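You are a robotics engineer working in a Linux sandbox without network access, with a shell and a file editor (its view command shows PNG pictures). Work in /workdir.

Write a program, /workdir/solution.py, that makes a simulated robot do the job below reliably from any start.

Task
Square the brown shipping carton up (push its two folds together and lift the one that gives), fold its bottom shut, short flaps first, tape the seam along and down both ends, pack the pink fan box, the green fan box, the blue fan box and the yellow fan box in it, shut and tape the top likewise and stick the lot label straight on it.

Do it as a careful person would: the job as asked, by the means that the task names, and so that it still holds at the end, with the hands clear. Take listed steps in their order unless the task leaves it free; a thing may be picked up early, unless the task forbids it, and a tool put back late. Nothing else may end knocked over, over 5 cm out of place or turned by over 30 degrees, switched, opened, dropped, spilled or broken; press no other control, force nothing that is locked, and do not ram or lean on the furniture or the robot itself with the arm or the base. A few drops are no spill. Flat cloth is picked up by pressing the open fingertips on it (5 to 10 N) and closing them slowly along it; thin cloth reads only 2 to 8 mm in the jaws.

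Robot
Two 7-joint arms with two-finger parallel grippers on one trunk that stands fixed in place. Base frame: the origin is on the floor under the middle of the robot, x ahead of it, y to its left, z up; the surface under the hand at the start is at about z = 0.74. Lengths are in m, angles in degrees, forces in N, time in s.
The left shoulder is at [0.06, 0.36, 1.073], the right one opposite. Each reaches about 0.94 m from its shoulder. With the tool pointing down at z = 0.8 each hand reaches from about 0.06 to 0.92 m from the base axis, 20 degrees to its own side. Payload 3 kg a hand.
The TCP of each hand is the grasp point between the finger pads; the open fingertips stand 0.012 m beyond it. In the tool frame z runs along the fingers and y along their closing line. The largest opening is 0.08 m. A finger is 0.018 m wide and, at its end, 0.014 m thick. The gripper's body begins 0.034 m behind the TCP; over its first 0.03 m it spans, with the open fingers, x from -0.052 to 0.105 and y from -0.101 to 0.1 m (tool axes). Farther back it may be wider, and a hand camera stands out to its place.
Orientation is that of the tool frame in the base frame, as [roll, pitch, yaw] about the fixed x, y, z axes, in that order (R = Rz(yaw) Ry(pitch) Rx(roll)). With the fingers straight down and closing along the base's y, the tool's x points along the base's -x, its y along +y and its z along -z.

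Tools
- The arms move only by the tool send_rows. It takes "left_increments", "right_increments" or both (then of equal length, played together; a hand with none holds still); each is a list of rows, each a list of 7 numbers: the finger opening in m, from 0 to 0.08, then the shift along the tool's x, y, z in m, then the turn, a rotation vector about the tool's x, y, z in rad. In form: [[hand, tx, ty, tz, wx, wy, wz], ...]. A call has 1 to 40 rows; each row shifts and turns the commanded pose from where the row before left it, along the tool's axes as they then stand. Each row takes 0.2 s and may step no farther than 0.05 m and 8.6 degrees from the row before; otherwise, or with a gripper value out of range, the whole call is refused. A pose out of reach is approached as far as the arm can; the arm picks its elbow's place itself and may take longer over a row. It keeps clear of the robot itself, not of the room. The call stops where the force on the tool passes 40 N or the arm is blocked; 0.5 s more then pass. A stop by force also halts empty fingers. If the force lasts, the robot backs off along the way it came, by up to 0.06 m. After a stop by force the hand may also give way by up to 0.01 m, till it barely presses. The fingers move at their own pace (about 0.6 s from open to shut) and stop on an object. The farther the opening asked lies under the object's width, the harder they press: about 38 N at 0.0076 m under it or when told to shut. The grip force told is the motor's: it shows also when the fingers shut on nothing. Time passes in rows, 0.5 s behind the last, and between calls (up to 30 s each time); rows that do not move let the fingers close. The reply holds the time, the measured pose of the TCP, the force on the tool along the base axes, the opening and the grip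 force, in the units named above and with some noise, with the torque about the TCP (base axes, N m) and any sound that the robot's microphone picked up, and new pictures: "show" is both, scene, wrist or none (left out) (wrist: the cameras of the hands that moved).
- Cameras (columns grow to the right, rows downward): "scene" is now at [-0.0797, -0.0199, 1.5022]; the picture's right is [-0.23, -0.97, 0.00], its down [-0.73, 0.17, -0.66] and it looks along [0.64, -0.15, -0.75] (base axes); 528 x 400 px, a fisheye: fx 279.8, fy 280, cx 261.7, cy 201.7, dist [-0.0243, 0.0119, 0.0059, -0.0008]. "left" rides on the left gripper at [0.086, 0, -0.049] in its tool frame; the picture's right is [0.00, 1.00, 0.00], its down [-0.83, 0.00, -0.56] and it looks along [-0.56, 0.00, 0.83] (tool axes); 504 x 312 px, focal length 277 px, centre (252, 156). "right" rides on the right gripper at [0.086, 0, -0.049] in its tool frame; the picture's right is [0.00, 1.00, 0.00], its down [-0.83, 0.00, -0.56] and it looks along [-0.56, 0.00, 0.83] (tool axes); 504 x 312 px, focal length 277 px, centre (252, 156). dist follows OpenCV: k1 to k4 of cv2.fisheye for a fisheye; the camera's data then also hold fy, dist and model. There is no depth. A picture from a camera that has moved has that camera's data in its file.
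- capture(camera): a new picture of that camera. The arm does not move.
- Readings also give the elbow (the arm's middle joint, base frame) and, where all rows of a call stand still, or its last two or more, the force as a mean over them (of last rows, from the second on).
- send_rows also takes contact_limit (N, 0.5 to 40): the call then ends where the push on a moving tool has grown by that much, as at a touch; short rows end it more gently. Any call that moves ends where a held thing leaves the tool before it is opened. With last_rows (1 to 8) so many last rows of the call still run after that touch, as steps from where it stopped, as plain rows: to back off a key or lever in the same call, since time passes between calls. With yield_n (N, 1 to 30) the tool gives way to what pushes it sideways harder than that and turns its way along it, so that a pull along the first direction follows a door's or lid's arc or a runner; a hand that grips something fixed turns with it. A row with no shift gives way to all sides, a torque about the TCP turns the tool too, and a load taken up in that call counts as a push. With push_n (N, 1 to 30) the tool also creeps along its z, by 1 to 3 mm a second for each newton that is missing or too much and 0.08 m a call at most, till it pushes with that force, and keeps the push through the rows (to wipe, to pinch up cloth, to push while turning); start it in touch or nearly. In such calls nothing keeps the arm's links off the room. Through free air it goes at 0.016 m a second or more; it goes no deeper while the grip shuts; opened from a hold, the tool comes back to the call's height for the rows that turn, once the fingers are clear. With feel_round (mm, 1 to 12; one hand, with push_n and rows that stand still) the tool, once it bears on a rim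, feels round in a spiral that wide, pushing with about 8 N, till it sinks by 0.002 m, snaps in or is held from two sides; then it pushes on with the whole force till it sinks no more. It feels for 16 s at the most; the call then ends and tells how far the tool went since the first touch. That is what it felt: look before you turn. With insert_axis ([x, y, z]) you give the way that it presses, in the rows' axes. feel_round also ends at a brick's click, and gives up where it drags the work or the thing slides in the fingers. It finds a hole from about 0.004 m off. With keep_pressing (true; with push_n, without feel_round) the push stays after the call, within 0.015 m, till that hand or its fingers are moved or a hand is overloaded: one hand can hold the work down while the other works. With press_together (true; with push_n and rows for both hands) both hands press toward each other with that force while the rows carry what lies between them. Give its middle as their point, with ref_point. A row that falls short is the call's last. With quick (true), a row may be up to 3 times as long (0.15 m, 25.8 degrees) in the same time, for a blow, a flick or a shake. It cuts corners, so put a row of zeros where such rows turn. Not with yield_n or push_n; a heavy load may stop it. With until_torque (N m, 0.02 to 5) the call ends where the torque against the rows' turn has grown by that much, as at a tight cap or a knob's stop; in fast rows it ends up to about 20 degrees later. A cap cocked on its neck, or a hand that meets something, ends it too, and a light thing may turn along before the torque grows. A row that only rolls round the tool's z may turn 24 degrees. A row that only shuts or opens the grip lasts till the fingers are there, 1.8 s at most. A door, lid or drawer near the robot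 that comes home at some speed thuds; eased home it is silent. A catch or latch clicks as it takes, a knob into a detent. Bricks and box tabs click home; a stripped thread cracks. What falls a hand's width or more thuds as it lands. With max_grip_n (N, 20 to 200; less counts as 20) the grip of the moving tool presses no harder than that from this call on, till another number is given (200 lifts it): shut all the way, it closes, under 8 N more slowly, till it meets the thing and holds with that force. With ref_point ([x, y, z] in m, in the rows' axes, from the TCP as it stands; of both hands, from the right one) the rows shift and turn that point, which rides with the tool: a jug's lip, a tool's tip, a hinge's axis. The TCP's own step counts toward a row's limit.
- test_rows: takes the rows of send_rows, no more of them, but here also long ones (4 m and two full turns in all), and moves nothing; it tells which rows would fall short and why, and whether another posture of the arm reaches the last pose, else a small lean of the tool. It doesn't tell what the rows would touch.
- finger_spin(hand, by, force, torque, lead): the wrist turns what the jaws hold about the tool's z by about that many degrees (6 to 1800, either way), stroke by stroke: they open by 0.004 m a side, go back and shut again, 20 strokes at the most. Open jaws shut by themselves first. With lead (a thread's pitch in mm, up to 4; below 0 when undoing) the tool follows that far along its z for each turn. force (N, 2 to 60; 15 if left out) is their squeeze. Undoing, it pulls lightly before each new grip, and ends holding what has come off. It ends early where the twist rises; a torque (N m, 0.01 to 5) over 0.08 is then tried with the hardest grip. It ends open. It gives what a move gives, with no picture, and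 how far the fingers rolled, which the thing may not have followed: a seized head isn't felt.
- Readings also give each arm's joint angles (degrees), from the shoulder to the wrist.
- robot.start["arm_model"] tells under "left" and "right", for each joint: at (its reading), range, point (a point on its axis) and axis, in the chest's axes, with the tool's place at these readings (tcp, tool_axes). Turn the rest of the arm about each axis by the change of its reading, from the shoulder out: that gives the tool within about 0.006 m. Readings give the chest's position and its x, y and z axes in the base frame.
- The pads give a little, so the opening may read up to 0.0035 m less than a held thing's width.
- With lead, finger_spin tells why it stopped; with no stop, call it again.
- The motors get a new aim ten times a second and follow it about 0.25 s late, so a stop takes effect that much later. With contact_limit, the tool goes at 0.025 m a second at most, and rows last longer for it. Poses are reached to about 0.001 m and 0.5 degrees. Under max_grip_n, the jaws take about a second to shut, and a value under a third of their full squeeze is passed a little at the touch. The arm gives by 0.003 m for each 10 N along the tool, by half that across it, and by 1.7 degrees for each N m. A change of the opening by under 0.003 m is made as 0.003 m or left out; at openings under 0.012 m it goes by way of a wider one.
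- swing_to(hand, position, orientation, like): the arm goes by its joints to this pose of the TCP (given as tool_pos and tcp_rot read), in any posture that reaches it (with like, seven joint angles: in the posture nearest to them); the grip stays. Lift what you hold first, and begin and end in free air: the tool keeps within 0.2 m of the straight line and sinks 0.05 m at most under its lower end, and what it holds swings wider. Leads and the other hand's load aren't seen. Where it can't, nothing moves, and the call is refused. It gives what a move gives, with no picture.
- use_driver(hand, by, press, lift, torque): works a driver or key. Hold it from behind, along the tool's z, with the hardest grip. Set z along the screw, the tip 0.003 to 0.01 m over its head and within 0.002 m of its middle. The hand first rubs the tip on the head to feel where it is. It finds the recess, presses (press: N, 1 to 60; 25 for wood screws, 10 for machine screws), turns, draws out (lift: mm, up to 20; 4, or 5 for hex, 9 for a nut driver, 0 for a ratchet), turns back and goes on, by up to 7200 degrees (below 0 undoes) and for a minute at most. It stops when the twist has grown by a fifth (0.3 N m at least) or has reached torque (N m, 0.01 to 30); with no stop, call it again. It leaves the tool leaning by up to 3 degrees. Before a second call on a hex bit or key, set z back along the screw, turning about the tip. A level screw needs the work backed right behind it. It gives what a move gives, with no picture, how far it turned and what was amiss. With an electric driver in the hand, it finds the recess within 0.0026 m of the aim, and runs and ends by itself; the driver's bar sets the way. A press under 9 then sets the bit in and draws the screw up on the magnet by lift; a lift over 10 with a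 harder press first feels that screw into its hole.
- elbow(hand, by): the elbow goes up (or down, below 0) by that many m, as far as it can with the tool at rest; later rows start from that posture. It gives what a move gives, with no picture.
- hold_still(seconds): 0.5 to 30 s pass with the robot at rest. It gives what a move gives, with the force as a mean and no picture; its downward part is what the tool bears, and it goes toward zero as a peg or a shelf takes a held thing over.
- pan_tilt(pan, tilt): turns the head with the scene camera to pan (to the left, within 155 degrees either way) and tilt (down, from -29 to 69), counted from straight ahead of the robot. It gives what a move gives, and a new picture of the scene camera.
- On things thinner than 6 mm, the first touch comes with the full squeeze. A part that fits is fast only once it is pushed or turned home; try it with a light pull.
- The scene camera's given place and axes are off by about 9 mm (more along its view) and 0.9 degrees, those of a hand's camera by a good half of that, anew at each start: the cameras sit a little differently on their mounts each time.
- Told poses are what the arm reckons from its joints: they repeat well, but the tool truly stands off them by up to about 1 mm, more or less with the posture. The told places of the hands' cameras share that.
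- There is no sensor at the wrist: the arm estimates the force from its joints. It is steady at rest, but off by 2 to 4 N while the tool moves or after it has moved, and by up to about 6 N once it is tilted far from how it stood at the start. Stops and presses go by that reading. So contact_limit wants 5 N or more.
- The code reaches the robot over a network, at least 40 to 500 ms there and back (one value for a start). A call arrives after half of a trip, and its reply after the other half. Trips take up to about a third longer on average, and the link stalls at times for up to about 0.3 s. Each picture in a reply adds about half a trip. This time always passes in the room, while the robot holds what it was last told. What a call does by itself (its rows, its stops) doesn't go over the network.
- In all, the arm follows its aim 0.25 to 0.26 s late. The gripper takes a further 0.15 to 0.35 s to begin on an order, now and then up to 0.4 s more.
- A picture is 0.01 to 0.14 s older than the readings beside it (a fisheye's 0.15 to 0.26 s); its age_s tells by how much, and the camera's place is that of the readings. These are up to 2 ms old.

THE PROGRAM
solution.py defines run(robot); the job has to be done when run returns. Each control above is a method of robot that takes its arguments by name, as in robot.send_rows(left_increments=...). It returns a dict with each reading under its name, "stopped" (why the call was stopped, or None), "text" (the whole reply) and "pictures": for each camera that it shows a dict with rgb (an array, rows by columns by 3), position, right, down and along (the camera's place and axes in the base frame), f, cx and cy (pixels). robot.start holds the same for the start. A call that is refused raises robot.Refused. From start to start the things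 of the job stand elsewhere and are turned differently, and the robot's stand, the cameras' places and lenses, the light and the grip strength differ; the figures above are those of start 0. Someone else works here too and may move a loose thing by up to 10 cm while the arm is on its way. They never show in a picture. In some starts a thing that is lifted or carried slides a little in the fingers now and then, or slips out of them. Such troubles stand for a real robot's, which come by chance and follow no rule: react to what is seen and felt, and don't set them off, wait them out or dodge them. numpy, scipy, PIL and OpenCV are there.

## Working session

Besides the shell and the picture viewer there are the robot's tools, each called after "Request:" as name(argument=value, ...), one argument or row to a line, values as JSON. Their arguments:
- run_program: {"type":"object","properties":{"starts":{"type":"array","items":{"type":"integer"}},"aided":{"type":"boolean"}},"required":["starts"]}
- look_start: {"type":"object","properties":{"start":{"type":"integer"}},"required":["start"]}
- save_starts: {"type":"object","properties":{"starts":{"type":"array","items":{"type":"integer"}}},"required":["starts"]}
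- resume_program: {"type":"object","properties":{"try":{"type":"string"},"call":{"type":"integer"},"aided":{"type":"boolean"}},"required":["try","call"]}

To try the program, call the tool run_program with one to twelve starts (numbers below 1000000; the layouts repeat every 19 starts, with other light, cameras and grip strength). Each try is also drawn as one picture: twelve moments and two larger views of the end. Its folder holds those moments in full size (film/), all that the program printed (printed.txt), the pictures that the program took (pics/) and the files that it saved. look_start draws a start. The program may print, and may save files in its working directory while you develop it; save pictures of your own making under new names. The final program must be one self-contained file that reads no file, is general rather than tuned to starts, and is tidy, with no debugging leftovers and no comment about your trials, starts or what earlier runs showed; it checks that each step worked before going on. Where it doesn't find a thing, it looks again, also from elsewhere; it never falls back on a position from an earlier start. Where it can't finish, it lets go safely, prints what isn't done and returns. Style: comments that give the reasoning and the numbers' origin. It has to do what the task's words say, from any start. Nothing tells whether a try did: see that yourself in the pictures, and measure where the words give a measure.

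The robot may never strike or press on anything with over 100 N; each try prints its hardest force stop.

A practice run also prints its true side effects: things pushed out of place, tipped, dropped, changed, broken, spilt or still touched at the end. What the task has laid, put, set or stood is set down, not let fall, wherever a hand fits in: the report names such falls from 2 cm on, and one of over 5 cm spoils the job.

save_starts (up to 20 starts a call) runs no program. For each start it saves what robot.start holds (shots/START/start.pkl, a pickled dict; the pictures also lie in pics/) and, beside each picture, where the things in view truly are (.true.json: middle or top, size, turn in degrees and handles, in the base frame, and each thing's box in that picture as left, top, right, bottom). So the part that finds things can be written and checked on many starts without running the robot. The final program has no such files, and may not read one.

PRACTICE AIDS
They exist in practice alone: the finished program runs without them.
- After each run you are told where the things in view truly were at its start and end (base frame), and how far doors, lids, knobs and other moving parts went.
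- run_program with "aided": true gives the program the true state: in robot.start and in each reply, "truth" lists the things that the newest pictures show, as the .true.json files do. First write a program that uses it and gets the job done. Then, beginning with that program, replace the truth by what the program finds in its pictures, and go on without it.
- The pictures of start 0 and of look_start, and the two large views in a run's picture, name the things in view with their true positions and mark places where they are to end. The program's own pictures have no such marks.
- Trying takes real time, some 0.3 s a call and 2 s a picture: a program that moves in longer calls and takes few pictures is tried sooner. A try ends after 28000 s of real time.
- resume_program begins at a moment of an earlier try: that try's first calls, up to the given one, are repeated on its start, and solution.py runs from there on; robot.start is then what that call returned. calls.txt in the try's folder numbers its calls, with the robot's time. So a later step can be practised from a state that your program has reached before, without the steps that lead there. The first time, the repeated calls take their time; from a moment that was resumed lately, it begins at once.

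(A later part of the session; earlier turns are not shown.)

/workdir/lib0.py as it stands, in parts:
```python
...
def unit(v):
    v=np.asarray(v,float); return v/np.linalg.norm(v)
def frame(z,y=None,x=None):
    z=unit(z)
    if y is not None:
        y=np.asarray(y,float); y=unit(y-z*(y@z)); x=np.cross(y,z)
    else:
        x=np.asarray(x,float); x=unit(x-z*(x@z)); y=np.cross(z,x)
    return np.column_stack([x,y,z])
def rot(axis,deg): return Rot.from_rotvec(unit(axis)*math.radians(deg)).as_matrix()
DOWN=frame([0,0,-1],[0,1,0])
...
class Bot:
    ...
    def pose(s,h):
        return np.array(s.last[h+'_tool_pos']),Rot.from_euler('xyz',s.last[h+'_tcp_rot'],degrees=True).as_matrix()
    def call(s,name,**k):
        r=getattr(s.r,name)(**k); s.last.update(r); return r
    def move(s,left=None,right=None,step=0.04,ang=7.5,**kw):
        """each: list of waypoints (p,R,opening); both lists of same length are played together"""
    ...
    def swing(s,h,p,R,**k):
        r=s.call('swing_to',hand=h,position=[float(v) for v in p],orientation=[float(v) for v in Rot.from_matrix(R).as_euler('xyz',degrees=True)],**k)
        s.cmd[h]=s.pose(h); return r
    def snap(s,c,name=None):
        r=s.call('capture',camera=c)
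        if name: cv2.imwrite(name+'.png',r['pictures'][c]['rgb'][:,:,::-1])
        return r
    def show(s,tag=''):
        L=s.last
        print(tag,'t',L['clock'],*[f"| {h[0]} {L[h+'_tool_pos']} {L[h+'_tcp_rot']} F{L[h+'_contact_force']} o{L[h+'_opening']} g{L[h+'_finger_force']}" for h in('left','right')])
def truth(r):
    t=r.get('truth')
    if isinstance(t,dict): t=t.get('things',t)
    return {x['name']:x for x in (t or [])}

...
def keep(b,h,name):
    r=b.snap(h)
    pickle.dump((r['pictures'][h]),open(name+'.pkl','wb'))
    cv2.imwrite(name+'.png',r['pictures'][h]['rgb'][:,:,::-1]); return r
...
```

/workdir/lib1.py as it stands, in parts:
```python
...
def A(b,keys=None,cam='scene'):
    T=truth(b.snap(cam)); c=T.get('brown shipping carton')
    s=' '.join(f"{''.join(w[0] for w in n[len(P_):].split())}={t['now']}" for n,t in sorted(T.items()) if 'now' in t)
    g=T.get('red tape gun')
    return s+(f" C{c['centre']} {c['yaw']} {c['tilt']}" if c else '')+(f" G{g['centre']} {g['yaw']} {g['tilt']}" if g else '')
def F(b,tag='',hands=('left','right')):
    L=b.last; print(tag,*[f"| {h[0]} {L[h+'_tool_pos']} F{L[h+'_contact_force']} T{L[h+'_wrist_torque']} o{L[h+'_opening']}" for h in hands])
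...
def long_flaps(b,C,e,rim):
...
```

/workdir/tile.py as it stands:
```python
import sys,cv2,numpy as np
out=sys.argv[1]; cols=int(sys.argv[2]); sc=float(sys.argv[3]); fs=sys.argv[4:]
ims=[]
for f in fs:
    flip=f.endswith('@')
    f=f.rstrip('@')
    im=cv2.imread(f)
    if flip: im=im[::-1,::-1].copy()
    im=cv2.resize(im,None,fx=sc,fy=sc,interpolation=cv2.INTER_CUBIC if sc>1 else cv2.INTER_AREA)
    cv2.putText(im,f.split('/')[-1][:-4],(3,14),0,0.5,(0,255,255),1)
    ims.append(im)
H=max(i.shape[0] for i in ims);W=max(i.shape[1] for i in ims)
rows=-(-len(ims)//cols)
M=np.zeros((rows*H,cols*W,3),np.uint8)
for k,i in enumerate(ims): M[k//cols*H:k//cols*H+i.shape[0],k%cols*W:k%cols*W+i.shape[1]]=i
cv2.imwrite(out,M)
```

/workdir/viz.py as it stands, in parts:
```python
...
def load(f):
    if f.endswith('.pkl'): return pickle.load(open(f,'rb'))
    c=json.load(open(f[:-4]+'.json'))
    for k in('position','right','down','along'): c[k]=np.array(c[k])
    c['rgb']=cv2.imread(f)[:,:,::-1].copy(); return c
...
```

View /workdir/start0/pics/000_scene.png

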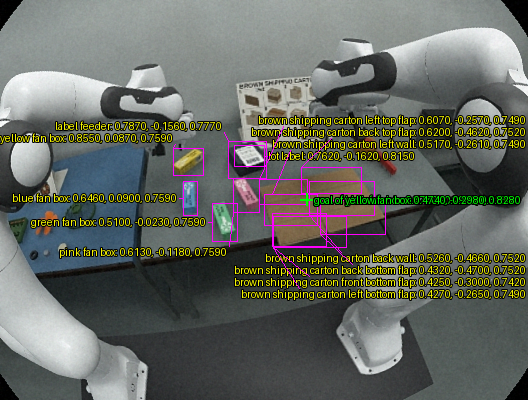

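```bash
cd /workdir && cat kin.py aik.py k2.py; cat runs/021_start4/solution.py | sed -n '/^def run/,$p'; ls runs v
```

```text
import numpy as np, pickle, math
from scipy.spatial.transform import Rotation as Rot
_S=pickle.load(open('/workdir/shots/4/start.pkl','rb')); AM=_S['arm_model']; CH=np.array([0,0,1.073])
def rodr(a,t):
    K=np.array([[0,-a[2],a[1]],[a[2],0,-a[0]],[-a[1],a[0],0]]); return np.eye(3)+math.sin(t)*K+(1-math.cos(t))*K@K
class Arm:
    def __init__(s,h):
        m=AM[h]; s.at=np.radians(m['at']); s.ax=np.array(m['axis']); s.ax/=np.linalg.norm(s.ax,axis=1)[:,None]; s.pt=np.array(m['point'])+CH
        s.lo,s.hi=np.radians(np.array(m['range'])).T; s.tcp=np.array(m['tcp'])+CH; s.R0=Rot.from_matrix(np.array(m['tool_axes']).T).as_matrix()
    def fk(s,q):
        R=np.eye(3); t=np.zeros(3); A=[];P=[]
        for i in range(7):
            a=R@s.ax[i]; p=R@s.pt[i]+t; A.append(a);P.append(p)
            Q=rodr(a,q[i]-s.at[i]); R=Q@R; t=Q@(t-p)+p
        return R@s.tcp+t,R@s.R0,np.array(A),np.array(P)
    def ik(s,p,R,q,it=60,center=0.1):
        q=q.copy(); mid=(s.lo+s.hi)/2; hw=(s.hi-s.lo)/2
        for k in range(it):
            pp,RR,A,P=s.fk(q)
            e=np.r_[p-pp,0.3*Rot.from_matrix(R@RR.T).as_rotvec()]
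            J=np.vstack([np.cross(A,pp-P).T,0.3*A.T])
            Ji=J.T@np.linalg.inv(J@J.T+1e-4*np.eye(6))
            u=(q-mid)/hw; g=-center*u**5*(k<it-15)
            d=Ji@e+(np.eye(7)-Ji@J)@g
            d*=min(1,0.2/max(1e-9,abs(d).max()))
            q=np.clip(q+d,s.lo,s.hi)
            if np.linalg.norm(e)<1e-4 and k>8 and abs(d).max()<2e-3: break
        pp,RR,A,P=s.fk(q)
        return q,np.linalg.norm(p-pp),np.degrees(np.linalg.norm(Rot.from_matrix(R@RR.T).as_rotvec())),P
    def path(s,poses,q=None,verbose=True):
        q=s.at.copy() if q is None else q; worst=0
        for i,(p,R) in enumerate(poses):
            p0,R0,_,_=s.fk(q); rv=Rot.from_matrix(R0.T@R).as_rotvec(); n=max(1,int(max(np.linalg.norm(p-p0)/0.05,np.linalg.norm(rv)/0.2)+0.999))
            for k in range(1,n+1):
                q,ep,ea,P=s.ik(p0+(p-p0)*k/n,R0@Rot.from_rotvec(rv*k/n).as_matrix(),q,it=30)
            worst=max(worst,ep+ea*0.005)
            if verbose: print(i,np.round(p,3),np.round(np.degrees(q)).astype(int),f'err {ep*1000:.0f}mm {ea:.0f}deg elbow',np.round(P[3],2),'wrist',np.round(P[4],2),'' if ep<0.002 else '<<<<')
        return q,worst
ARM={h:Arm(h) for h in('left','right')}
import numpy as np, math
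SH={'left':np.array([0.06,0.36,1.073]),'right':np.array([0.06,-0.36,1.073])}
d3,a4,d5,a7,TL=0.316,0.0825,0.384,0.088,0.207
L1=math.hypot(d3,a4); L2=math.hypot(d5,a4); B1=math.atan2(a4,d3); B2=math.atan2(a4,d5)
def nrm(v): return v/np.linalg.norm(v,axis=-1,keepdims=True)
def dot(a,b): return (a*b).sum(-1)
def postures(h,p,R,n=72):
    """all arm postures for a tool pose: dict of arrays; angles in the robot's readings up to sign"""
    S=SH[h]; z=R[:,2]; ph=np.arange(n)*2*np.pi/n
    u=np.cos(ph)[:,None]*R[:,0]+np.sin(ph)[:,None]*R[:,1]     # from j7 axis to wrist centre
    W=p-TL*z+a7*u
    W=W                                                       # j5/j6 centre lies in the plane TL behind the TCP
    v=W-S; D=np.linalg.norm(v,axis=1); e=v/D[:,None]
    ce=(L1**2+L2**2-D**2)/(2*L1*L2); ok=abs(ce)<1; el=np.arccos(np.clip(ce,-1,1))
    j4=np.pi-el+B1+B2
    aw=np.arccos(np.clip((L2**2+D**2-L1**2)/(2*L2*D),-1,1)); af=aw+B2   # forearm axis off the shoulder-wrist line
    a6=np.cross(z,u); out=[]
    for s in (1,-1):
        # f=cos(af)e - sin(af) m, m unit normal to e, towards the elbow; f.a6=0
        k=a6-e*dot(a6,e)[:,None]; kn=np.linalg.norm(k,axis=1); k=k/np.maximum(kn,1e-9)[:,None]
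        c=np.cos(af)*dot(e,a6)/np.sin(af)/np.maximum(kn,1e-9); good=ok&(abs(c)<1); c=np.clip(c,-1,1)
        m=c[:,None]*k+s*np.sqrt(1-c*c)[:,None]*np.cross(e,k)
        f=np.cos(af)[:,None]*e-np.sin(af)[:,None]*m
        E=W-L2*(np.cos(aw)[:,None]*e-np.sin(aw)[:,None]*m)
        as_=np.arccos(np.clip((L1**2+D**2-L2**2)/(2*L1*D),-1,1))+B1
        up=np.cos(as_)[:,None]*e+np.sin(as_)[:,None]*m
        a4x=np.cross(m,e)
        j6=np.arctan2(dot(f,-u),dot(f,z))
        j5=np.arctan2(dot(np.cross(a4x,a6),f),dot(a4x,a6))
        j2=np.arccos(up[:,2])
        sw=np.arccos(np.clip(dot(m,nrm(np.array([0,0,1.])-e*e[:,2:3])),-1,1))
        out.append(np.column_stack([np.degrees(np.column_stack([j2,j4,j5,j6,ph,sw])),E,W])[good])
    return np.vstack(out)
def margin(P):
    j6=np.where(P[:,3]<-100,P[:,3]+360,P[:,3])
    return np.minimum.reduce([99-P[:,0],174-P[:,1],P[:,1]-45,164-abs(P[:,2]),j6+33,179-j6])
def best(h,p,R,maxsw=50):
    P=postures(h,p,R)
    if len(P): P=P[P[:,5]<maxsw]
    if not len(P): return -99,None
    m=margin(P); i=m.argmax(); return m[i],P[i]
if __name__=='__main__':
    from kin import *
    np.set_printoptions(precision=2,suppress=True,linewidth=200)
    A=ARM['right']
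    for q in ([20,5,4,130,0,48,28],[-10,23,-7,121,70,107,-57],[-21,-29,32,140,134,-3,58]):
        p,R,_,Pt=A.fk(np.radians(q)); P=postures('right',p,R,720); i=np.linalg.norm(P[:,6:9]-Pt[3],axis=1).argmin(); print(q,P[i],Pt[3],Pt[4])
from aik import *
exec(open('lib0.py').read())
def gunpose(roller,gam,d,delta):
    u=-d; g=math.radians(gam)
    gx=math.cos(g)*u+math.sin(g)*Z; gy=-math.sin(g)*u+math.cos(g)*Z; Gm=np.column_stack([gx,gy,np.cross(gx,gy)])
    return roller+Gm@np.array([-0.2365,0.0335,0.004]),Gm@rot(Y,-delta)@DOWN
def ev(h,az,delta,c,gf):
    d=rot(Z,az)@X; m=1e9; dist=9
    for top in (0.93,0.85):
      C=np.array([*c,top])
      for p,R in [gunpose(C-d*0.135-Z*0.06,272,d,delta),gunpose(C-d*0.135+Z*0.01,272,d,delta),gunpose(C+Z*0.012,285,d,delta),gunpose(C+d*0.135+Z*0.01,gf,d,delta),gunpose(C+d*0.135-Z*0.07,gf,d,delta),gunpose(C+d*0.135-Z*0.07,300,d,delta)]:
        mm,P=best(h,p,R,45); m=min(m,mm)
        if P is not None: dist=min(dist,np.linalg.norm((p-0.207*R[:,2]-SH[h])[:2]))
    return m,dist
import sys
for h,AZ in (('right',range(75,256,15)),):
 for delta in (35,45,55):
  print(h,'delta',delta,'   ',''.join(f'{a:8d}' for a in AZ))
  for c in ([0.46,-0.1],[0.46,-0.25],[0.55,-0.05],[0.55,-0.2],[0.55,-0.33],[0.65,-0.1],[0.65,-0.3]):
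    s=f'{str(c):16}'
    for az in AZ:
        m,d=ev(h,az,delta,c,315)
        s+='   --   ' if m<0 else f' {m:3.0f}/{d*100:2.0f} '
    print(s)
def run(robot):
    b=Bot(robot)
    b.move(left=[([0.57,0.08,1.0],frame([0,-1,0],x=[0.7,0,0.7])),([0.57,0.08,1.1],frame([0,-1,-0.3],x=[-0.5,0,1])),([0.55,0.1,1.12],DOWN)],
           right=[([0.57,-0.4,1.0],frame([0,1,0],x=[0.7,0,0.7])),([0.57,-0.4,1.1],frame([0,1,-0.3],x=[-0.5,0,1])),([0.55,-0.4,1.12],DOWN)])
    C=np.array([0.540,-0.163,0]); e=unit([0.002,0.244,0])
    short_flaps(b,C,e,0.923)
    long_flaps(b,C,e,0.927)
runs:
002_start1
003_start1
004_start4
005_start4
006_start4
007_start4
008_start4
009_start4
010_start4
011_start4
012_start4
013_start4
014_start4
015_start4
016_start4
017_start4
018_start4
019_start4
020_start4
021_start4
022_start4
023_start4

v:
a.png
m0.png
m1.png
m2.png
m3.png
```

```bash
cd /workdir && python3 -c "
import json
t=json.load(open('shots/4/pics/000_scene.true.json'))
t=t if isinstance(t,list) else t.get('things',t)
for x in t: print(x)
"; cat shots/4/pics/000_scene.json
```

```text
{'name': 'brown shipping carton', 'centre': [0.545, -0.085, 0.742], 'size': [0.24, 0.101, 0.004], 'yaw': -90.0, 'tilt': 0, 'foot_top_z': [0.74, 0.743]}
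{'name': 'pink fan box', 'centre': [0.51, 0.115, 0.759], 'size': [0.13, 0.045, 0.038], 'yaw': 0.0, 'tilt': 0, 'foot_top_z': [0.74, 0.778], 'box': [225, 186, 243, 224]}
{'name': 'brown shipping carton inside', 'top': [0.5, -0.085, 0.828], 'size': [0.228, 0.158], 'yaw': -90.0}
{'name': 'green fan box', 'centre': [0.643, 0.307, 0.759], 'size': [0.13, 0.045, 0.038], 'yaw': 76.0, 'tilt': 0, 'foot_top_z': [0.74, 0.778], 'box': [169, 163, 206, 187]}
{'name': 'blue fan box', 'centre': [0.512, 0.334, 0.759], 'size': [0.13, 0.045, 0.038], 'yaw': 163.0, 'tilt': 0, 'foot_top_z': [0.74, 0.778], 'box': [158, 184, 189, 220]}
{'name': 'yellow fan box', 'centre': [0.744, 0.33, 0.759], 'size': [0.13, 0.045, 0.038], 'yaw': -110.0, 'tilt': 0, 'foot_top_z': [0.74, 0.778], 'box': [171, 145, 205, 168]}
{'name': 'lot label', 'centre': [0.695, 0.13, 0.815], 'size': [0.076, 0.114, 0.0], 'yaw': -90.0, 'tilt': 0, 'foot_top_z': [0.814, 0.816], 'box': [223, 145, 246, 167]}
{'name': 'brown shipping carton left wall', 'centre': [0.545, -0.05, 0.749], 'moves': 'turns', 'axis': [-1.0, 0.0, 0.0], 'pivot': [0.545, -0.135, 0.75], 'now': 2.0, 'shut_open': [90.0, 0.0], 'box': [258, 190, 307, 211]}
{'name': 'brown shipping carton left bottom flap', 'centre': [0.455, -0.05, 0.749], 'handles': [[0.42, -0.077, 0.75]], 'moves': 'turns', 'axis': [0.0, -1.0, 0.03], 'pivot': [0.498, -0.05, 0.749], 'now': 0.0, 'shut_open': [90.0, 0.0], 'box': [258, 210, 309, 233]}
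{'name': 'brown shipping carton front bottom flap', 'centre': [0.451, -0.085, 0.742], 'handles': [[0.416, -0.046, 0.742]], 'moves': 'turns', 'axis': [0.0, 1.0, 0.0], 'pivot': [0.494, -0.085, 0.742], 'now': 0.0, 'shut_open': [90.0, 0.0], 'box': [258, 213, 329, 237]}
{'name': 'brown shipping carton left top flap', 'centre': [0.635, -0.05, 0.749], 'handles': [[0.67, -0.05, 0.749]], 'moves': 'turns', 'axis': [0.0, 1.0, -0.03], 'pivot': [0.592, -0.05, 0.749], 'now': 0.0, 'shut_open': [90.0, 0.0], 'box': [260, 173, 305, 190]}
{'name': 'brown shipping carton back wall', 'centre': [0.545, -0.255, 0.752], 'moves': 'turns', 'axis': [-1.0, 0.0, 0.0], 'pivot': [0.545, -0.375, 0.75], 'now': 178.0, 'shut_open': [90.0, 0.0], 'box': [306, 190, 373, 215]}
{'name': 'brown shipping carton front top flap', 'centre': [0.639, -0.085, 0.742], 'handles': [[0.674, -0.085, 0.742]], 'moves': 'turns', 'axis': [0.0, -1.0, 0.0], 'pivot': [0.596, -0.085, 0.742], 'now': 0.0, 'shut_open': [90.0, 0.0]}
{'name': 'brown shipping carton back bottom flap', 'centre': [0.451, -0.255, 0.752], 'handles': [[0.417, -0.294, 0.752]], 'moves': 'turns', 'axis': [0.0, -1.0, 0.0], 'pivot': [0.494, -0.255, 0.752], 'now': 0.0, 'shut_open': [90.0, 0.0], 'box': [308, 212, 378, 237]}
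{'name': 'brown shipping carton back top flap', 'centre': [0.639, -0.255, 0.752], 'handles': [[0.674, -0.255, 0.752]], 'moves': 'turns', 'axis': [0.0, 1.0, 0.0], 'pivot': [0.596, -0.255, 0.752], 'now': 0.0, 'shut_open': [90.0, 0.0], 'box': [306, 173, 368, 193]}
{'name': 'label feeder', 'centre': [0.721, 0.13, 0.777], 'size': [0.12, 0.118, 0.075], 'yaw': -90.0, 'tilt': 0, 'foot_top_z': [0.74, 0.815], 'box': [218, 141, 253, 174]}
{"position": [-0.0806, 0.0037, 1.4981], "right": [0.045, -0.999, 0.0], "down": [-0.7825, -0.0352, -0.6216], "along": [0.621, 0.0279, -0.7833], "f": 279.8, "cx": 261.7, "cy": 201.7, "fy": 280.0, "dist": [-0.0243, 0.0119, 0.0059, -0.0008], "model": "fisheye", "age_s": 0.245}
```

```bash
cd /workdir && cat > e6.py <<'EOF'
def short_deep(b,C,e,rim):
    f=np.cross(e,Z); R=frame(-Z,y=e)
    def at(s,lat,h): return (np.array([*C[:2],rim+h+0.012])+s*e*(0.122-lat+0.054)+f*0.027,R,0.08)
    def both(L,**k): return b.move(left=[at(1,*a) for a in L],right=[at(-1,*a) for a in L],**k)
    both([(-0.02,0.13),(-0.015,0.07)])
    both([(0.0,0.07),(0.025,0.063),(0.045,0.048),(0.057,0.025),(0.06,0.002)],step=0.008); F(b,'90')
    both([(0.06,-0.030),(0.05,-0.033),(0.042,-0.036),(0.036,-0.038)],step=0.004); F(b,'154'); print(A(b))
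    b.call('hold_still',seconds=12)
    both([(0.042,-0.036),(0.05,-0.033),(0.06,-0.03),(0.06,0.01)],step=0.006); both([(0.06,0.06),(0.03,0.14)]); print(A(b))
def run(robot):
    b=Bot(robot)
    b.move(left=[([0.57,0.08,1.0],frame([0,-1,0],x=[0.7,0,0.7])),([0.57,0.08,1.1],frame([0,-1,-0.3],x=[-0.5,0,1])),([0.55,0.1,1.12],DOWN)],
           right=[([0.57,-0.4,1.0],frame([0,1,0],x=[0.7,0,0.7])),([0.57,-0.4,1.1],frame([0,1,-0.3],x=[-0.5,0,1])),([0.55,-0.4,1.12],DOWN)])
    C=np.array([0.540,-0.163,0]); e=unit([0.002,0.244,0])
    short_deep(b,C,e,0.923)
    long_flaps(b,C,e,0.927)
    keep(b,'scene','end')
EOF
cat lib0.py lib1.py e6.py > solution.py
```

```text
(no output)
```

Request:
resume_program(
  try="018_start4",
  call=44,
  aided=true,
)

```text
start 4: the program ran to its end; ended at 146 s after 16 calls; force stops 0; side effects: none; picture: runs/024_start4/film.png
truly, at the start (base frame, m): brown shipping carton middle [0.545, -0.085, 0.742], turned -90.0 degrees; pink fan box middle [0.51, 0.115, 0.759], turned 0.0 degrees; brown shipping carton inside top [0.5, -0.085, 0.828], turned -90.0 degrees; green fan box middle [0.643, 0.307, 0.759], turned 76.0 degrees; blue fan box middle [0.512, 0.334, 0.759], turned 163.0 degrees; yellow fan box middle [0.744, 0.33, 0.759], turned -110.0 degrees; lot label middle [0.695, 0.13, 0.815], turned -90.0 degrees; brown shipping carton left wall middle [0.545, -0.05, 0.749], turned to 2.0 degrees (shut 90.0, open 0.0); brown shipping carton left bottom flap middle [0.455, -0.05, 0.749], turned to 0.0 degrees (shut 90.0, open 0.0); brown shipping carton front bottom flap middle [0.451, -0.085, 0.742], turned to 0.0 degrees (shut 90.0, open 0.0); brown shipping carton left top flap middle [0.635,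 -0.05, 0.749], turned to 0.0 degrees (shut 90.0, open 0.0); brown shipping carton back wall middle [0.545, -0.255, 0.752], turned to 178.0 degrees (shut 90.0, open 0.0); brown shipping carton front top flap middle [0.639, -0.085, 0.742], turned to 0.0 degrees (shut 90.0, open 0.0); brown shipping carton back bottom flap middle [0.451, -0.255, 0.752], turned to 0.0 degrees (shut 90.0, open 0.0); brown shipping carton back top flap middle [0.639, -0.255, 0.752], turned to 0.0 degrees (shut 90.0, open 0.0); label feeder middle [0.721, 0.13, 0.777], turned -90.0 degrees
truly, at the end (base frame, m): brown shipping carton middle [0.452, -0.162, 0.876], turned -91.0 degrees; pink fan box middle [0.509, 0.121, 0.759], turned 3.0 degrees; green fan box middle [0.643, 0.307, 0.759], turned 76.0 degrees; blue fan box middle [0.512, 0.334, 0.759], turned 163.0 degrees; yellow fan box middle [0.744, 0.33, 0.759], turned -110.0 degrees; lot label middle [0.695, 0.13, 0.815], turned -90.0 degrees; brown shipping carton back bottom flap middle [0.598, -0.164, 0.96], turned to 39.9 degrees (shut 90.0, open 0.0); brown shipping carton front bottom flap middle [0.48, -0.162, 0.96], turned to 40.6 degrees (shut 90.0, open 0.0); brown shipping carton left bottom flap middle [0.54, -0.084, 0.922], turned to 91.1 degrees (shut 90.0, open 0.0); brown shipping carton right bottom flap middle [0.538, -0.242, 0.922], turned to 91.4 degrees (shut 90.0, open 0.0); brown shipping carton back wall middle [0.626, -0.164, 0.876], turned to 90.1 degrees (shut 90.0, open 0.0); brown shipping carton left wall middle [0.541, -0.041, 0.876], turned to 89.9 degrees (shut 90.0, open 0.0); brown shipping carton right wall middle [0.538, -0.285, 0.876], turned to 89.9 degrees (shut 90.0, open 0.0); brown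 shipping carton back top flap middle [0.626, -0.164, 0.783], turned to 0.3 degrees (shut 90.0, open 0.0); brown shipping carton front top flap middle [0.453, -0.162, 0.783], turned to 1.3 degrees (shut 90.0, open 0.0); brown shipping carton left top flap middle [0.541, -0.041, 0.787], turned to 0.0 degrees (shut 90.0, open 0.0)
truly, parts that move: brown shipping carton left wall turns from 90 (shut) to 0 (open) degrees: 2 at the start, 2 to 90.9 on the way, 89.9 at the end; brown shipping carton left bottom flap turns from 90 (shut) to 0 (open) degrees: 0 at the start, 0 to 149.8 on the way, 91.1 at the end; brown shipping carton front bottom flap turns from 90 (shut) to 0 (open) degrees: 0 at the start, 0 to 79.3 on the way, 40.6 at the end; brown shipping carton left top flap turns from 90 (shut) to 0 (open) degrees: 0 at the start, 0 to 0 on the way, 0 at the end; brown shipping carton back wall turns from 90 (shut) to 0 (open) degrees: 178 at the start, 89.1 to 178 on the way, 90.1 at the end; brown shipping carton front top flap turns from 90 (shut) to 0 (open) degrees: 0 at the start, 0 to 1.3 on the way, 1.3 at the end; brown shipping carton back bottom flap turns from 90 (shut) to 0 (open) degrees: 0 at the start, 0 to 78.1 on the way, 39.9 at the end; brown shipping carton back top flap turns from 90 (shut) to 0 (open) degrees: 0 at the start, -0.2 to 0.3 on the way, 0.3 at the end
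90 | l [0.5676, -0.0489, 0.9389] F[0.6, -0.4, 5.4] T[-0.39, -0.01, 0.13] o0.0801 | r [0.5657, -0.2777, 0.9376] F[0.7, 1.9, 3.2] T[0.42, 0.16, -0.01] o0.0801
154 | l [0.5667, -0.0254, 0.8972] F[-3.0, -3.1, -1.2] T[-0.25, -0.31, 0.01] o0.0801 | r [0.5654, -0.3011, 0.8967] F[1.6, 4.8, -0.7] T[0.11, 0.23, 0.04] o0.0801
bbf=0.0 btf=0.1 bw=89.5 fbf=0.1 lbf=149.7 ltf=0.0 lw=90.5 rbf=150.1 rtf=-0.0 rw=90.5 C[0.453, -0.163, 0.876] -91.0 90
bbf=0.0 btf=0.2 bw=89.5 fbf=0.1 lbf=91.3 ltf=0.0 lw=90.5 rbf=91.5 rtf=-0.0 rw=90.5 C[0.453, -0.163, 0.876] -91.0 90
82 | l [0.4997, -0.163, 0.9521] F[-7.6, 6.2, 5.4] T[-0.34, -0.05, 0.0] o0.0602 | r [0.5794, -0.1641, 0.9531] F[7.3, -0.6, 4.7] T[0.12, 0.21, -0.02] o0.0599
bbf=78.1 btf=0.3 bw=90.0 fbf=79.3 ftf=1.0 lbf=91.2 lw=90.1 rbf=91.5 rtf=-0.0 rw=90.1 C[0.453, -0.163, 0.876] -91.0 90
bbf=39.9 btf=0.3 bw=90.1 fbf=40.6 ftf=1.3 lbf=91.1 ltf=0.0 lw=89.9 rbf=91.4 rw=89.9 C[0.452, -0.162, 0.876] -91.0 90
```

```bash
cd /workdir && cat runs/024_start4/calls.txt | tail -20; ls runs/024_start4 runs/020_start4; python3 tile.py v/a.png 2 1.5 runs/024_start4/end.png runs/020_start4/top.png runs/020_start4/obl.png runs/020_start4/up.png
```

```text
41 86.1 s send_rows
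42 88.0 s send_rows
43 90.8 s send_rows
44 91.3 s capture
45 98.1 s send_rows
46 100.2 s send_rows
47 104.5 s send_rows
48 108.6 s send_rows
49 109.0 s capture
50 122.1 s hold_still
51 125.6 s send_rows
52 127.5 s send_rows
53 127.9 s capture
54 135.1 s send_rows
55 136.7 s send_rows
56 141.2 s send_rows
57 141.6 s capture
58 144.1 s send_rows
59 144.5 s capture
60 145.1 s capture
runs/020_start4:
calls.txt
film
film.png
grip.pkl
grip.png
obl.pkl
obl.png
pics
pre.pkl
pre.png
printed.txt
solution.py
top.pkl
top.png
up.pkl
up.png

runs/024_start4:
calls.txt
end.pkl
end.png
film
film.png
pics
printed.txt
solution.py
```

View /workdir/v/a.png

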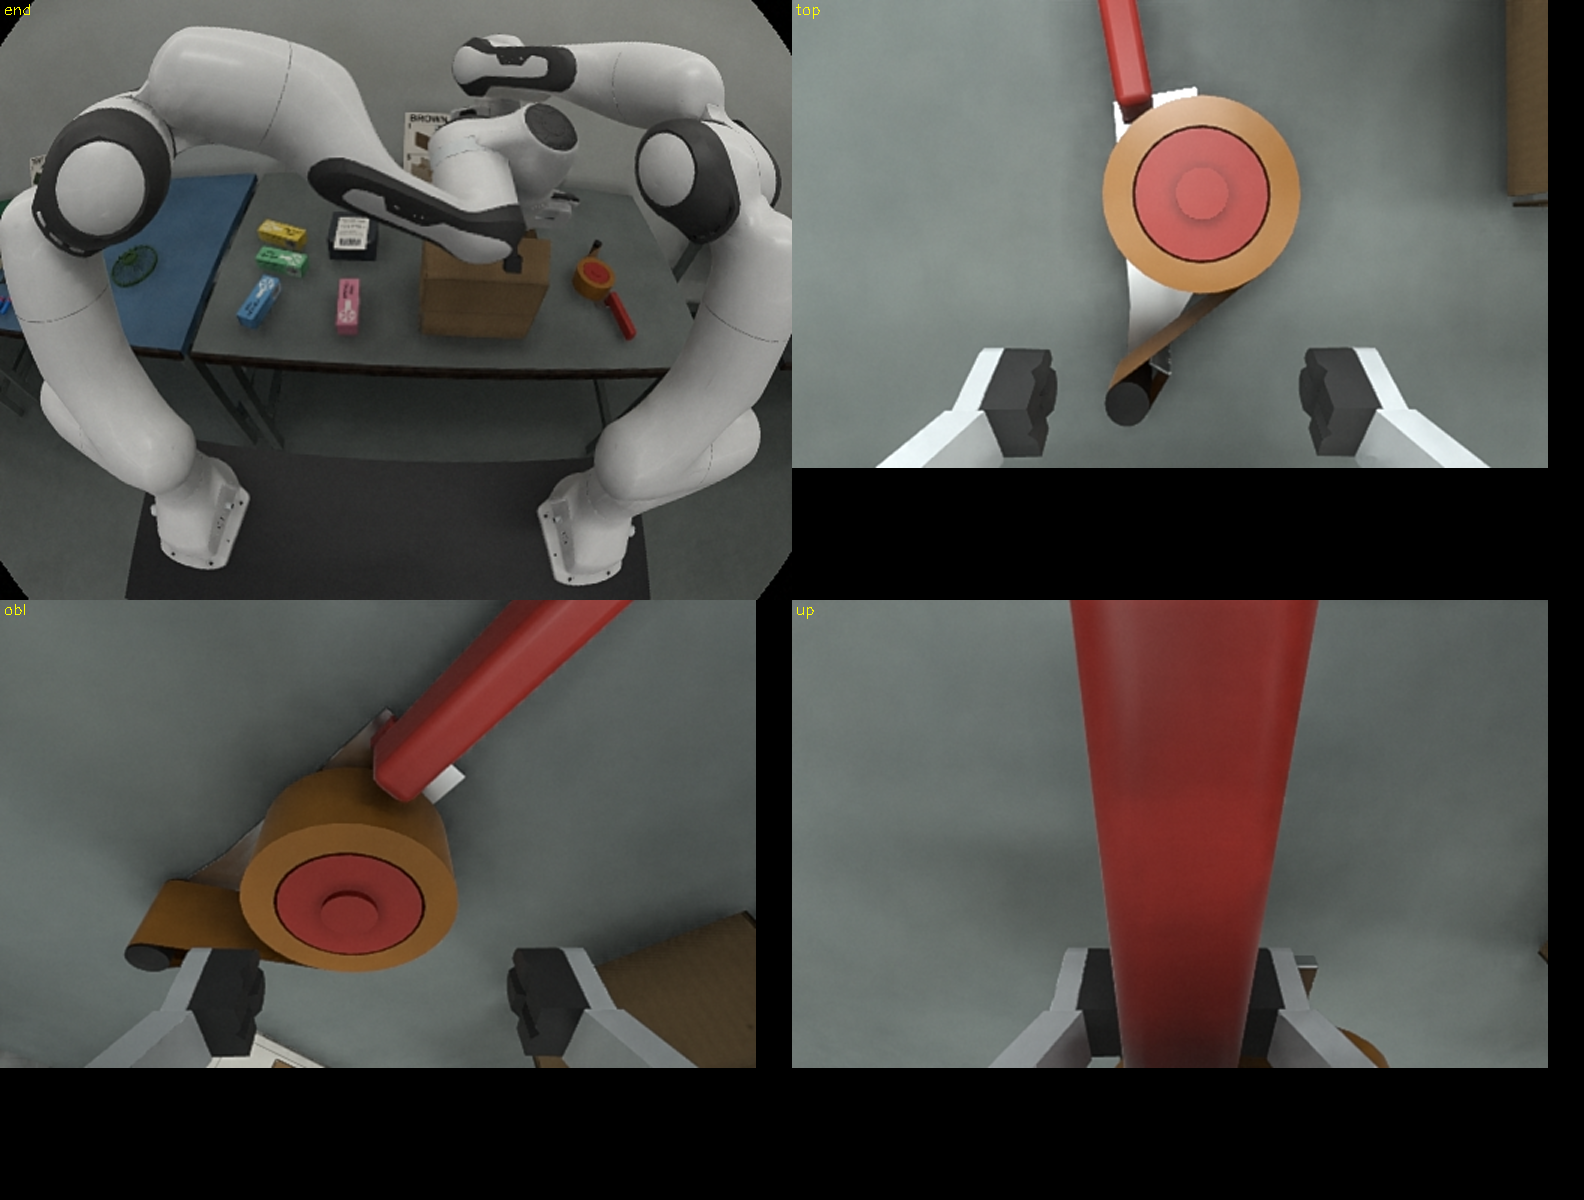

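```bash
cd /workdir && cat > lib2.py <<'EOF'
GRIP=np.array([-0.095,-0.017,0.005]); ROLLER=np.array([0.1415,-0.0505,0.0]); DELTA=35
RT=rot(Y,-DELTA)@DOWN@rot(Z,180)
def gunpose(roller,gam,d):
    u=-d; g=math.radians(gam)
    gx=math.cos(g)*u+math.sin(g)*Z; gy=-math.sin(g)*u+math.cos(g)*Z; Gm=np.column_stack([gx,gy,np.cross(gx,gy)])
    return roller+Gm@(GRIP-ROLLER),Gm@RT
def G(b,cam='scene'):
    T=truth(b.snap(cam)); g=T.get('red tape gun'); return g and {k:v for k,v in g.items() if k not in('name','size','box')}
def J(b,h): return b.last[h+'_joint angles']
EOF
cat > e7.py <<'EOF'
def run(robot):
    b=Bot(robot)
    b.move(left=([0.5,0.1,1.12],DOWN),right=([0.55,-0.45,1.1],DOWN,0.06))
    Gm=rot(Z,10); g0=np.array([0.589,-0.511,0.769])
    R=Gm@RT; h=g0+Gm@GRIP
    b.swing('right',h+Z*0.15,R); print(J(b,'right'))
    b.move(right=[(h+Z*0.04,R,0.05),(h,R,0.05)],step=0.02); keep(b,'right','pre'); F(b,'pre'); print(J(b,'right'))
    b.move(right=[(h,R,0.0)]*4); b.show('grip'); keep(b,'right','grip')
    b.move(right=(h+Z*0.02,R),step=0.004); F(b,'up'); print(G(b))
    b.move(right=(h+Z*0.3+X*0.05,R),step=0.02); F(b,'up'); print(G(b)); keep(b,'right','up')
    p,R2=gunpose(np.array([0.54,-0.45,0.9]),272,Y)
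    s=1 if J(b,'right')[6]<0 else -1
    for s in (1,-1):
        r=b.call('test_rows',right_increments=[[0,0,0,0,0,0,s*3.0]]); print(s,r['text'][:300])
EOF
cat lib0.py lib1.py lib2.py e7.py > solution.py
```

```text
(no output)
```

Request:
resume_program(
  try="024_start4",
  call=60,
  aided=true,
)

```text
start 4: the program ran to its end; ended at 169 s after 13 calls; force stops 0; side effects: pk gun is still touched; picture: runs/025_start4/film.png
truly, at the start (base frame, m): brown shipping carton middle [0.545, -0.085, 0.742], turned -90.0 degrees; pink fan box middle [0.51, 0.115, 0.759], turned 0.0 degrees; brown shipping carton inside top [0.5, -0.085, 0.828], turned -90.0 degrees; green fan box middle [0.643, 0.307, 0.759], turned 76.0 degrees; blue fan box middle [0.512, 0.334, 0.759], turned 163.0 degrees; yellow fan box middle [0.744, 0.33, 0.759], turned -110.0 degrees; lot label middle [0.695, 0.13, 0.815], turned -90.0 degrees; brown shipping carton left wall middle [0.545, -0.05, 0.749], turned to 2.0 degrees (shut 90.0, open 0.0); brown shipping carton left bottom flap middle [0.455, -0.05, 0.749], turned to 0.0 degrees (shut 90.0, open 0.0); brown shipping carton front bottom flap middle [0.451, -0.085, 0.742], turned to 0.0 degrees (shut 90.0, open 0.0); brown shipping carton left top flap middle [0.635, -0.05, 0.749], turned to 0.0 degrees (shut 90.0, open 0.0); brown shipping carton back wall middle [0.545, -0.255, 0.752], turned to 178.0 degrees (shut 90.0, open 0.0); brown shipping carton front top flap middle [0.639, -0.085, 0.742], turned to 0.0 degrees (shut 90.0, open 0.0); brown shipping carton back bottom flap middle [0.451, -0.255, 0.752], turned to 0.0 degrees (shut 90.0, open 0.0); brown shipping carton back top flap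 middle [0.639, -0.255, 0.752], turned to 0.0 degrees (shut 90.0, open 0.0); label feeder middle [0.721, 0.13, 0.777], turned -90.0 degrees
truly, at the end (base frame, m): brown shipping carton middle [0.452, -0.162, 0.876], turned -91.0 degrees; pink fan box middle [0.509, 0.121, 0.759], turned 3.0 degrees; green fan box middle [0.643, 0.307, 0.759], turned 76.0 degrees; blue fan box middle [0.512, 0.334, 0.759], turned 163.0 degrees; yellow fan box middle [0.744, 0.33, 0.759], turned -110.0 degrees; lot label middle [0.695, 0.13, 0.815], turned -90.0 degrees; red tape gun middle [0.641, -0.51, 1.066], turned 10.0 degrees; brown shipping carton left bottom flap middle [0.54, -0.084, 0.922], turned to 91.1 degrees (shut 90.0, open 0.0); brown shipping carton left wall middle [0.541, -0.041, 0.876], turned to 89.9 degrees (shut 90.0, open 0.0); brown shipping carton front bottom flap middle [0.48, -0.162, 0.96], turned to 40.6 degrees (shut 90.0, open 0.0); brown shipping carton back bottom flap middle [0.598, -0.164, 0.96], turned to 39.9 degrees (shut 90.0, open 0.0); brown shipping carton right wall middle [0.538, -0.285, 0.876], turned to 89.9 degrees (shut 90.0, open 0.0); brown shipping carton right bottom flap middle [0.538, -0.242, 0.922], turned to 91.4 degrees (shut 90.0, open 0.0); brown shipping carton left top flap middle [0.541, -0.041, 0.787], turned to 0.0 degrees (shut 90.0, open 0.0); brown shipping carton back wall middle [0.626, -0.164, 0.876], turned to 90.1 degrees (shut 90.0, open 0.0); brown shipping carton right top flap middle [0.538, -0.285, 0.787], turned to -0.0 degrees (shut 90.0, open 0.0)
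truly, parts that move: brown shipping carton left wall turns from 90 (shut) to 0 (open) degrees: 2 at the start, 2 to 90.9 on the way, 89.9 at the end; brown shipping carton left bottom flap turns from 90 (shut) to 0 (open) degrees: 0 at the start, 0 to 149.8 on the way, 91.1 at the end; brown shipping carton front bottom flap turns from 90 (shut) to 0 (open) degrees: 0 at the start, 0 to 79.3 on the way, 40.6 at the end; brown shipping carton left top flap turns from 90 (shut) to 0 (open) degrees: 0 at the start, 0 to 0 on the way, 0 at the end; brown shipping carton back wall turns from 90 (shut) to 0 (open) degrees: 178 at the start, 89.1 to 178 on the way, 90.1 at the end; brown shipping carton front top flap turns from 90 (shut) to 0 (open) degrees: 0 at the start, 0 to 1.3 on the way, 1.3 at the end; brown shipping carton back bottom flap turns from 90 (shut) to 0 (open) degrees: 0 at the start, 0 to 78.1 on the way, 39.9 at the end; brown shipping carton back top flap turns from 90 (shut) to 0 (open) degrees: 0 at the start, -0.2 to 0.3 on the way, 0.3 at the end
[-14.8, -1.1, -5.0, 148.5, 86.4, 16.6, 68.8]
pre | l [0.501, 0.1002, 1.1204] F[-0.8, 3.1, -1.0] T[-0.54, -0.04, -0.03] o0.0599 | r [0.4981, -0.5448, 0.7734] F[0.5, -0.4, -0.8] T[0.09, 0.04, 0.06] o0.0501
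[-19.3, 24.7, -2.8, 137.0, 122.5, 22.2, 29.1]
grip t 159.4 | l [0.5011, 0.1001, 1.1203] [-179.7, 0.2, 179.8] F[-0.7, 2.9, -0.9] o0.0599 g0.0 | r [0.4976, -0.5448, 0.7736] [-180.0, -34.6, 10.1] F[-0.4, -1.2, -1.1] o0.0221 g43.3
up | l [0.5012, 0.1001, 1.1202] F[-0.9, 3.2, -0.9] T[-0.54, -0.05, -0.05] o0.0599 | r [0.4978, -0.5446, 0.7937] F[-0.6, -0.9, -4.7] T[-0.01, 0.57, 0.06] o0.0221
{'centre': [0.589, -0.511, 0.789], 'yaw': 10.0, 'tilt': 0, 'foot_top_z': [0.759, 0.818], 'handles': [[0.5, -0.544, 0.789]]}
up | l [0.5013, 0.0999, 1.1202] F[0.2, 2.0, -2.2] T[-0.4, 0.09, -0.08] o0.0599 | r [0.5493, -0.5436, 1.0735] F[-1.9, -0.6, -4.2] T[0.04, 0.44, -0.02] o0.0221
{'centre': [0.641, -0.51, 1.067], 'yaw': 10.0, 'tilt': 1, 'foot_top_z': [1.034, 1.099], 'handles': [[0.552, -0.543, 1.069]]}
1 right hand would fall short: row 1 (row 1: joint 7 at its end (1 is at the shoulder); short by 0.0 m and 147.0 degrees; another posture of the arm reaches the last pose)
-1 every row is in reach
```

```bash
cd /workdir && tail -4 runs/025_start4/calls.txt; cat > e8.py <<'EOF'
def FR(b,tag): 
    L=b.last; p,R=b.pose('right'); Gm=R@RT.T; print(tag,'roller',p-Gm@(GRIP-ROLLER),'F',L['right_contact_force'],'T',L['right_wrist_torque'],'o',L['right_opening'],'LF',L['left_contact_force'],L.get('sound',''))
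def run(robot):
    b=Bot(robot); b.open['right']=0.0
    C=np.array([0.5395,-0.163,0.929]); d=unit([0.003,0.244,0])
    p0,R0=b.cmd['right']
    p,R2=gunpose(C-d*0.20+Z*0.0,272,d)
    b.move(right=[(p0+Z*0.09,R0),(p0+Z*0.09-X*0.03,R0@rot(Z,-90)),(p,R2)]); FR(b,'hang'); print(J(b,'right'),G(b))
    RH=frame(-Z*math.cos(.15)-d*math.sin(.15),x=d); tip=lambda h:(C+d*0.06+Z*h-RH@[0,0,0.012],RH,0.08)
    b.move(left=[tip(0.12),tip(0.065)])
    b.move(left=tip(0.005),step=0.008); F(b,'h'); print(A(b))
    b.move(left=tip(-0.003),step=0.002); F(b,'h'); print(A(b)); keep(b,'left','hold'); keep(b,'scene','holds')
    W=lambda e,h,g:gunpose(C+d*e+Z*h,g,d)
    b.move(right=[W(-0.17,-0.05,272),W(-0.143,-0.05,272)],step=0.015); FR(b,'near'); keep(b,'right','near')
    for e in (-0.138,-0.135,-0.132,-0.130):
        b.move(right=W(e,-0.05,272),step=0.002); FR(b,e)
    keep(b,'scene','touch')
    for h in (-0.04,-0.03,-0.015,0.0):
        b.move(right=W(-0.131,h,272),step=0.004); FR(b,h)
    keep(b,'right','corner'); keep(b,'scene','corners'); print(A(b))
EOF
cat lib0.py lib1.py lib2.py e8.py > solution.py
```

```text
70 166.8 s capture
71 167.3 s capture
72 167.9 s test_rows
73 168.4 s test_rows
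```

Request:
resume_program(
  try="025_start4",
  call=71,
  aided=true,
)

```text
start 4: the program ran to its end; ended at 202 s after 23 calls; force stops 0; side effects: pk carton back bottom is still touched; pk carton front bottom is still touched; pk gun is still touched; picture: runs/026_start4/film.png
truly, at the start (base frame, m): brown shipping carton middle [0.545, -0.085, 0.742], turned -90.0 degrees; pink fan box middle [0.51, 0.115, 0.759], turned 0.0 degrees; brown shipping carton inside top [0.5, -0.085, 0.828], turned -90.0 degrees; green fan box middle [0.643, 0.307, 0.759], turned 76.0 degrees; blue fan box middle [0.512, 0.334, 0.759], turned 163.0 degrees; yellow fan box middle [0.744, 0.33, 0.759], turned -110.0 degrees; lot label middle [0.695, 0.13, 0.815], turned -90.0 degrees; brown shipping carton left wall middle [0.545, -0.05, 0.749], turned to 2.0 degrees (shut 90.0, open 0.0); brown shipping carton left bottom flap middle [0.455, -0.05, 0.749], turned to 0.0 degrees (shut 90.0, open 0.0); brown shipping carton front bottom flap middle [0.451, -0.085, 0.742], turned to 0.0 degrees (shut 90.0, open 0.0); brown shipping carton left top flap middle [0.635, -0.05, 0.749], turned to 0.0 degrees (shut 90.0, open 0.0); brown shipping carton back wall middle [0.545, -0.255, 0.752], turned to 178.0 degrees (shut 90.0, open 0.0); brown shipping carton front top flap middle [0.639, -0.085, 0.742], turned to 0.0 degrees (shut 90.0, open 0.0); brown shipping carton back bottom flap middle [0.451, -0.255, 0.752], turned to 0.0 degrees (shut 90.0, open 0.0); brown shipping carton back top flap middle [0.639, -0.255, 0.752], turned to 0.0 degrees (shut 90.0, open 0.0); label feeder middle [0.721, 0.13, 0.777], turned -90.0 degrees
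truly, at the end (base frame, m): brown shipping carton middle [0.452, -0.162, 0.876], turned -91.0 degrees; pink fan box middle [0.509, 0.121, 0.759], turned 3.0 degrees; brown shipping carton inside top [0.539, -0.163, 0.921], turned -91.0 degrees; green fan box middle [0.643, 0.307, 0.759], turned 76.0 degrees; blue fan box middle [0.512, 0.334, 0.759], turned 163.0 degrees; yellow fan box middle [0.744, 0.33, 0.759], turned -110.0 degrees; lot label middle [0.695, 0.13, 0.815], turned -90.0 degrees; brown shipping carton left bottom flap middle [0.54, -0.084, 0.922], turned to 91.1 degrees (shut 90.0, open 0.0); brown shipping carton back bottom flap middle [0.583, -0.163, 0.927], turned to 89.9 degrees (shut 90.0, open 0.0); brown shipping carton front bottom flap middle [0.496, -0.162, 0.927], turned to 89.9 degrees (shut 90.0, open 0.0); brown shipping carton left wall middle [0.541, -0.041, 0.876], turned to 89.9 degrees (shut 90.0, open 0.0); red tape gun middle [0.541, -0.341, 1.072], turned -62.0 degrees; brown shipping carton back wall middle [0.626, -0.164, 0.876], turned to 90.1 degrees (shut 90.0, open 0.0); brown shipping carton left top flap middle [0.541, -0.041, 0.787], turned to 0.0 degrees (shut 90.0, open 0.0); brown shipping carton front top flap middle [0.453, -0.162, 0.783], turned to 1.3 degrees (shut 90.0, open 0.0); brown shipping carton right wall middle [0.538, -0.285, 0.876], turned to 89.9 degrees (shut 90.0, open 0.0)
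truly, parts that move: brown shipping carton left wall turns from 90 (shut) to 0 (open) degrees: 2 at the start, 2 to 89.9 on the way, 89.9 at the end; brown shipping carton left bottom flap turns from 90 (shut) to 0 (open) degrees: 0 at the start, 0 to 91.1 on the way, 91.1 at the end; brown shipping carton front bottom flap turns from 90 (shut) to 0 (open) degrees: 0 at the start, 0 to 89.9 on the way, 89.9 at the end; brown shipping carton left top flap turns from 90 (shut) to 0 (open) degrees: 0 at the start, 0 to 0 on the way, 0 at the end; brown shipping carton back wall turns from 90 (shut) to 0 (open) degrees: 178 at the start, 90.1 to 178 on the way, 90.1 at the end; brown shipping carton front top flap turns from 90 (shut) to 0 (open) degrees: 0 at the start, 0 to 1.3 on the way, 1.3 at the end; brown shipping carton back bottom flap turns from 90 (shut) to 0 (open) degrees: 0 at the start, 0 to 89.9 on the way, 89.9 at the end; brown shipping carton back top flap turns from 90 (shut) to 0 (open) degrees: 0 at the start, 0 to 0.5 on the way, 0.4 at the end
hang roller [ 0.5367 -0.3617  0.9299] F [-0.2, -1.2, -5.0] T [0.35, 0.25, 0.06] o 0.0221 LF [0.1, 2.4, -1.4] 
[-4.0, -32.4, 6.0, 158.9, 27.2, -1.4, -24.8] {'centre': [0.54, -0.409, 1.072], 'yaw': -49.0, 'tilt': 91, 'foot_top_z': [0.916, 1.228], 'handles': [[0.538, -0.389, 1.165]]}
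h | l [0.5413, -0.1012, 0.9516] F[-1.3, 0.7, 13.3] T[-0.1, -0.26, 0.07] o0.0795 | r [0.5326, -0.3882, 1.1673] F[-0.3, -0.7, -4.4] T[0.41, 0.16, 0.09] o0.0221
bbf=78.0 btf=0.5 bw=90.1 fbf=78.8 lbf=91.1 ltf=0.0 lw=89.9 rw=89.9 C[0.453, -0.162, 0.876] -91.0 90 G[0.54, -0.408, 1.072] -49.0 91
h | l [0.5415, -0.101, 0.9441] F[0.3, 1.0, 14.0] T[-0.22, -0.11, 0.1] o0.079 | r [0.5327, -0.3882, 1.1673] F[-0.3, -0.6, -4.3] T[0.41, 0.17, 0.08] o0.0221
bbf=87.7 btf=0.5 bw=90.1 fbf=88.0 ftf=1.1 lbf=91.1 ltf=0.0 lw=89.9 C[0.453, -0.162, 0.876] -91.0 90 G[0.54, -0.408, 1.072] -49.0 91
near roller [ 0.5362 -0.3059  0.8803] F [-0.9, -0.4, -4.4] T [0.4, -0.09, 0.13] o 0.0221 LF [0.6, 0.2, 12.3] 
-0.138 roller [ 0.5363 -0.3004  0.8804] F [-0.7, 0.6, -4.6] T [0.45, -0.15, -0.16] o 0.0221 LF [0.6, 0.1, 12.2] 
-0.135 roller [ 0.5364 -0.298   0.8799] F [0.2, -0.5, -4.5] T [0.36, -0.1, -0.08] o 0.0221 LF [0.5, 0.2, 12.2] 
-0.132 roller [ 0.5364 -0.298   0.8795] F [-1.0, -1.5, -4.9] T [-0.05, -0.1, -0.02] o 0.0221 LF [0.6, 0.5, 12.1] 
-0.13 roller [ 0.5363 -0.2979  0.8792] F [-0.8, -3.0, -4.3] T [-0.29, -0.03, -0.05] o 0.0221 LF [0.6, 0.9, 12.0] 
-0.04 roller [ 0.5362 -0.2979  0.8892] F [-0.4, -2.5, -5.1] T [-0.16, 0.14, -0.13] o 0.0221 LF [0.7, 0.4, 11.6] 
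-0.03 roller [ 0.5366 -0.2979  0.8988] F [-0.3, -2.6, -4.9] T [-0.05, 0.2, -0.06] o 0.0221 LF [0.5, 0.4, 11.6] 
-0.015 roller [ 0.5368 -0.2979  0.9142] F [-0.4, -1.6, -5.7] T [-0.2, 0.04, -0.26] o 0.0221 LF [0.5, 0.5, 11.7] 
0.0 roller [ 0.5372 -0.2968  0.9295] F [-0.6, -2.1, -4.0] T [-0.16, 0.04, -0.09] o 0.0221 LF [0.7, 0.3, 11.6] 
bbf=89.9 bw=90.1 fbf=89.9 ftf=1.3 lbf=91.1 ltf=0.0 lw=89.9 rw=89.9 C[0.452, -0.162, 0.876] -91.0 90 G[0.541, -0.341, 1.072] -62.0 91
```

```bash
cd /workdir && R=runs/026_start4; python3 tile.py v/a.png 3 1.2 $R/hold.png $R/holds.png $R/near.png $R/touch.png $R/corner.png $R/corners.png
```

```text
(no output)
```

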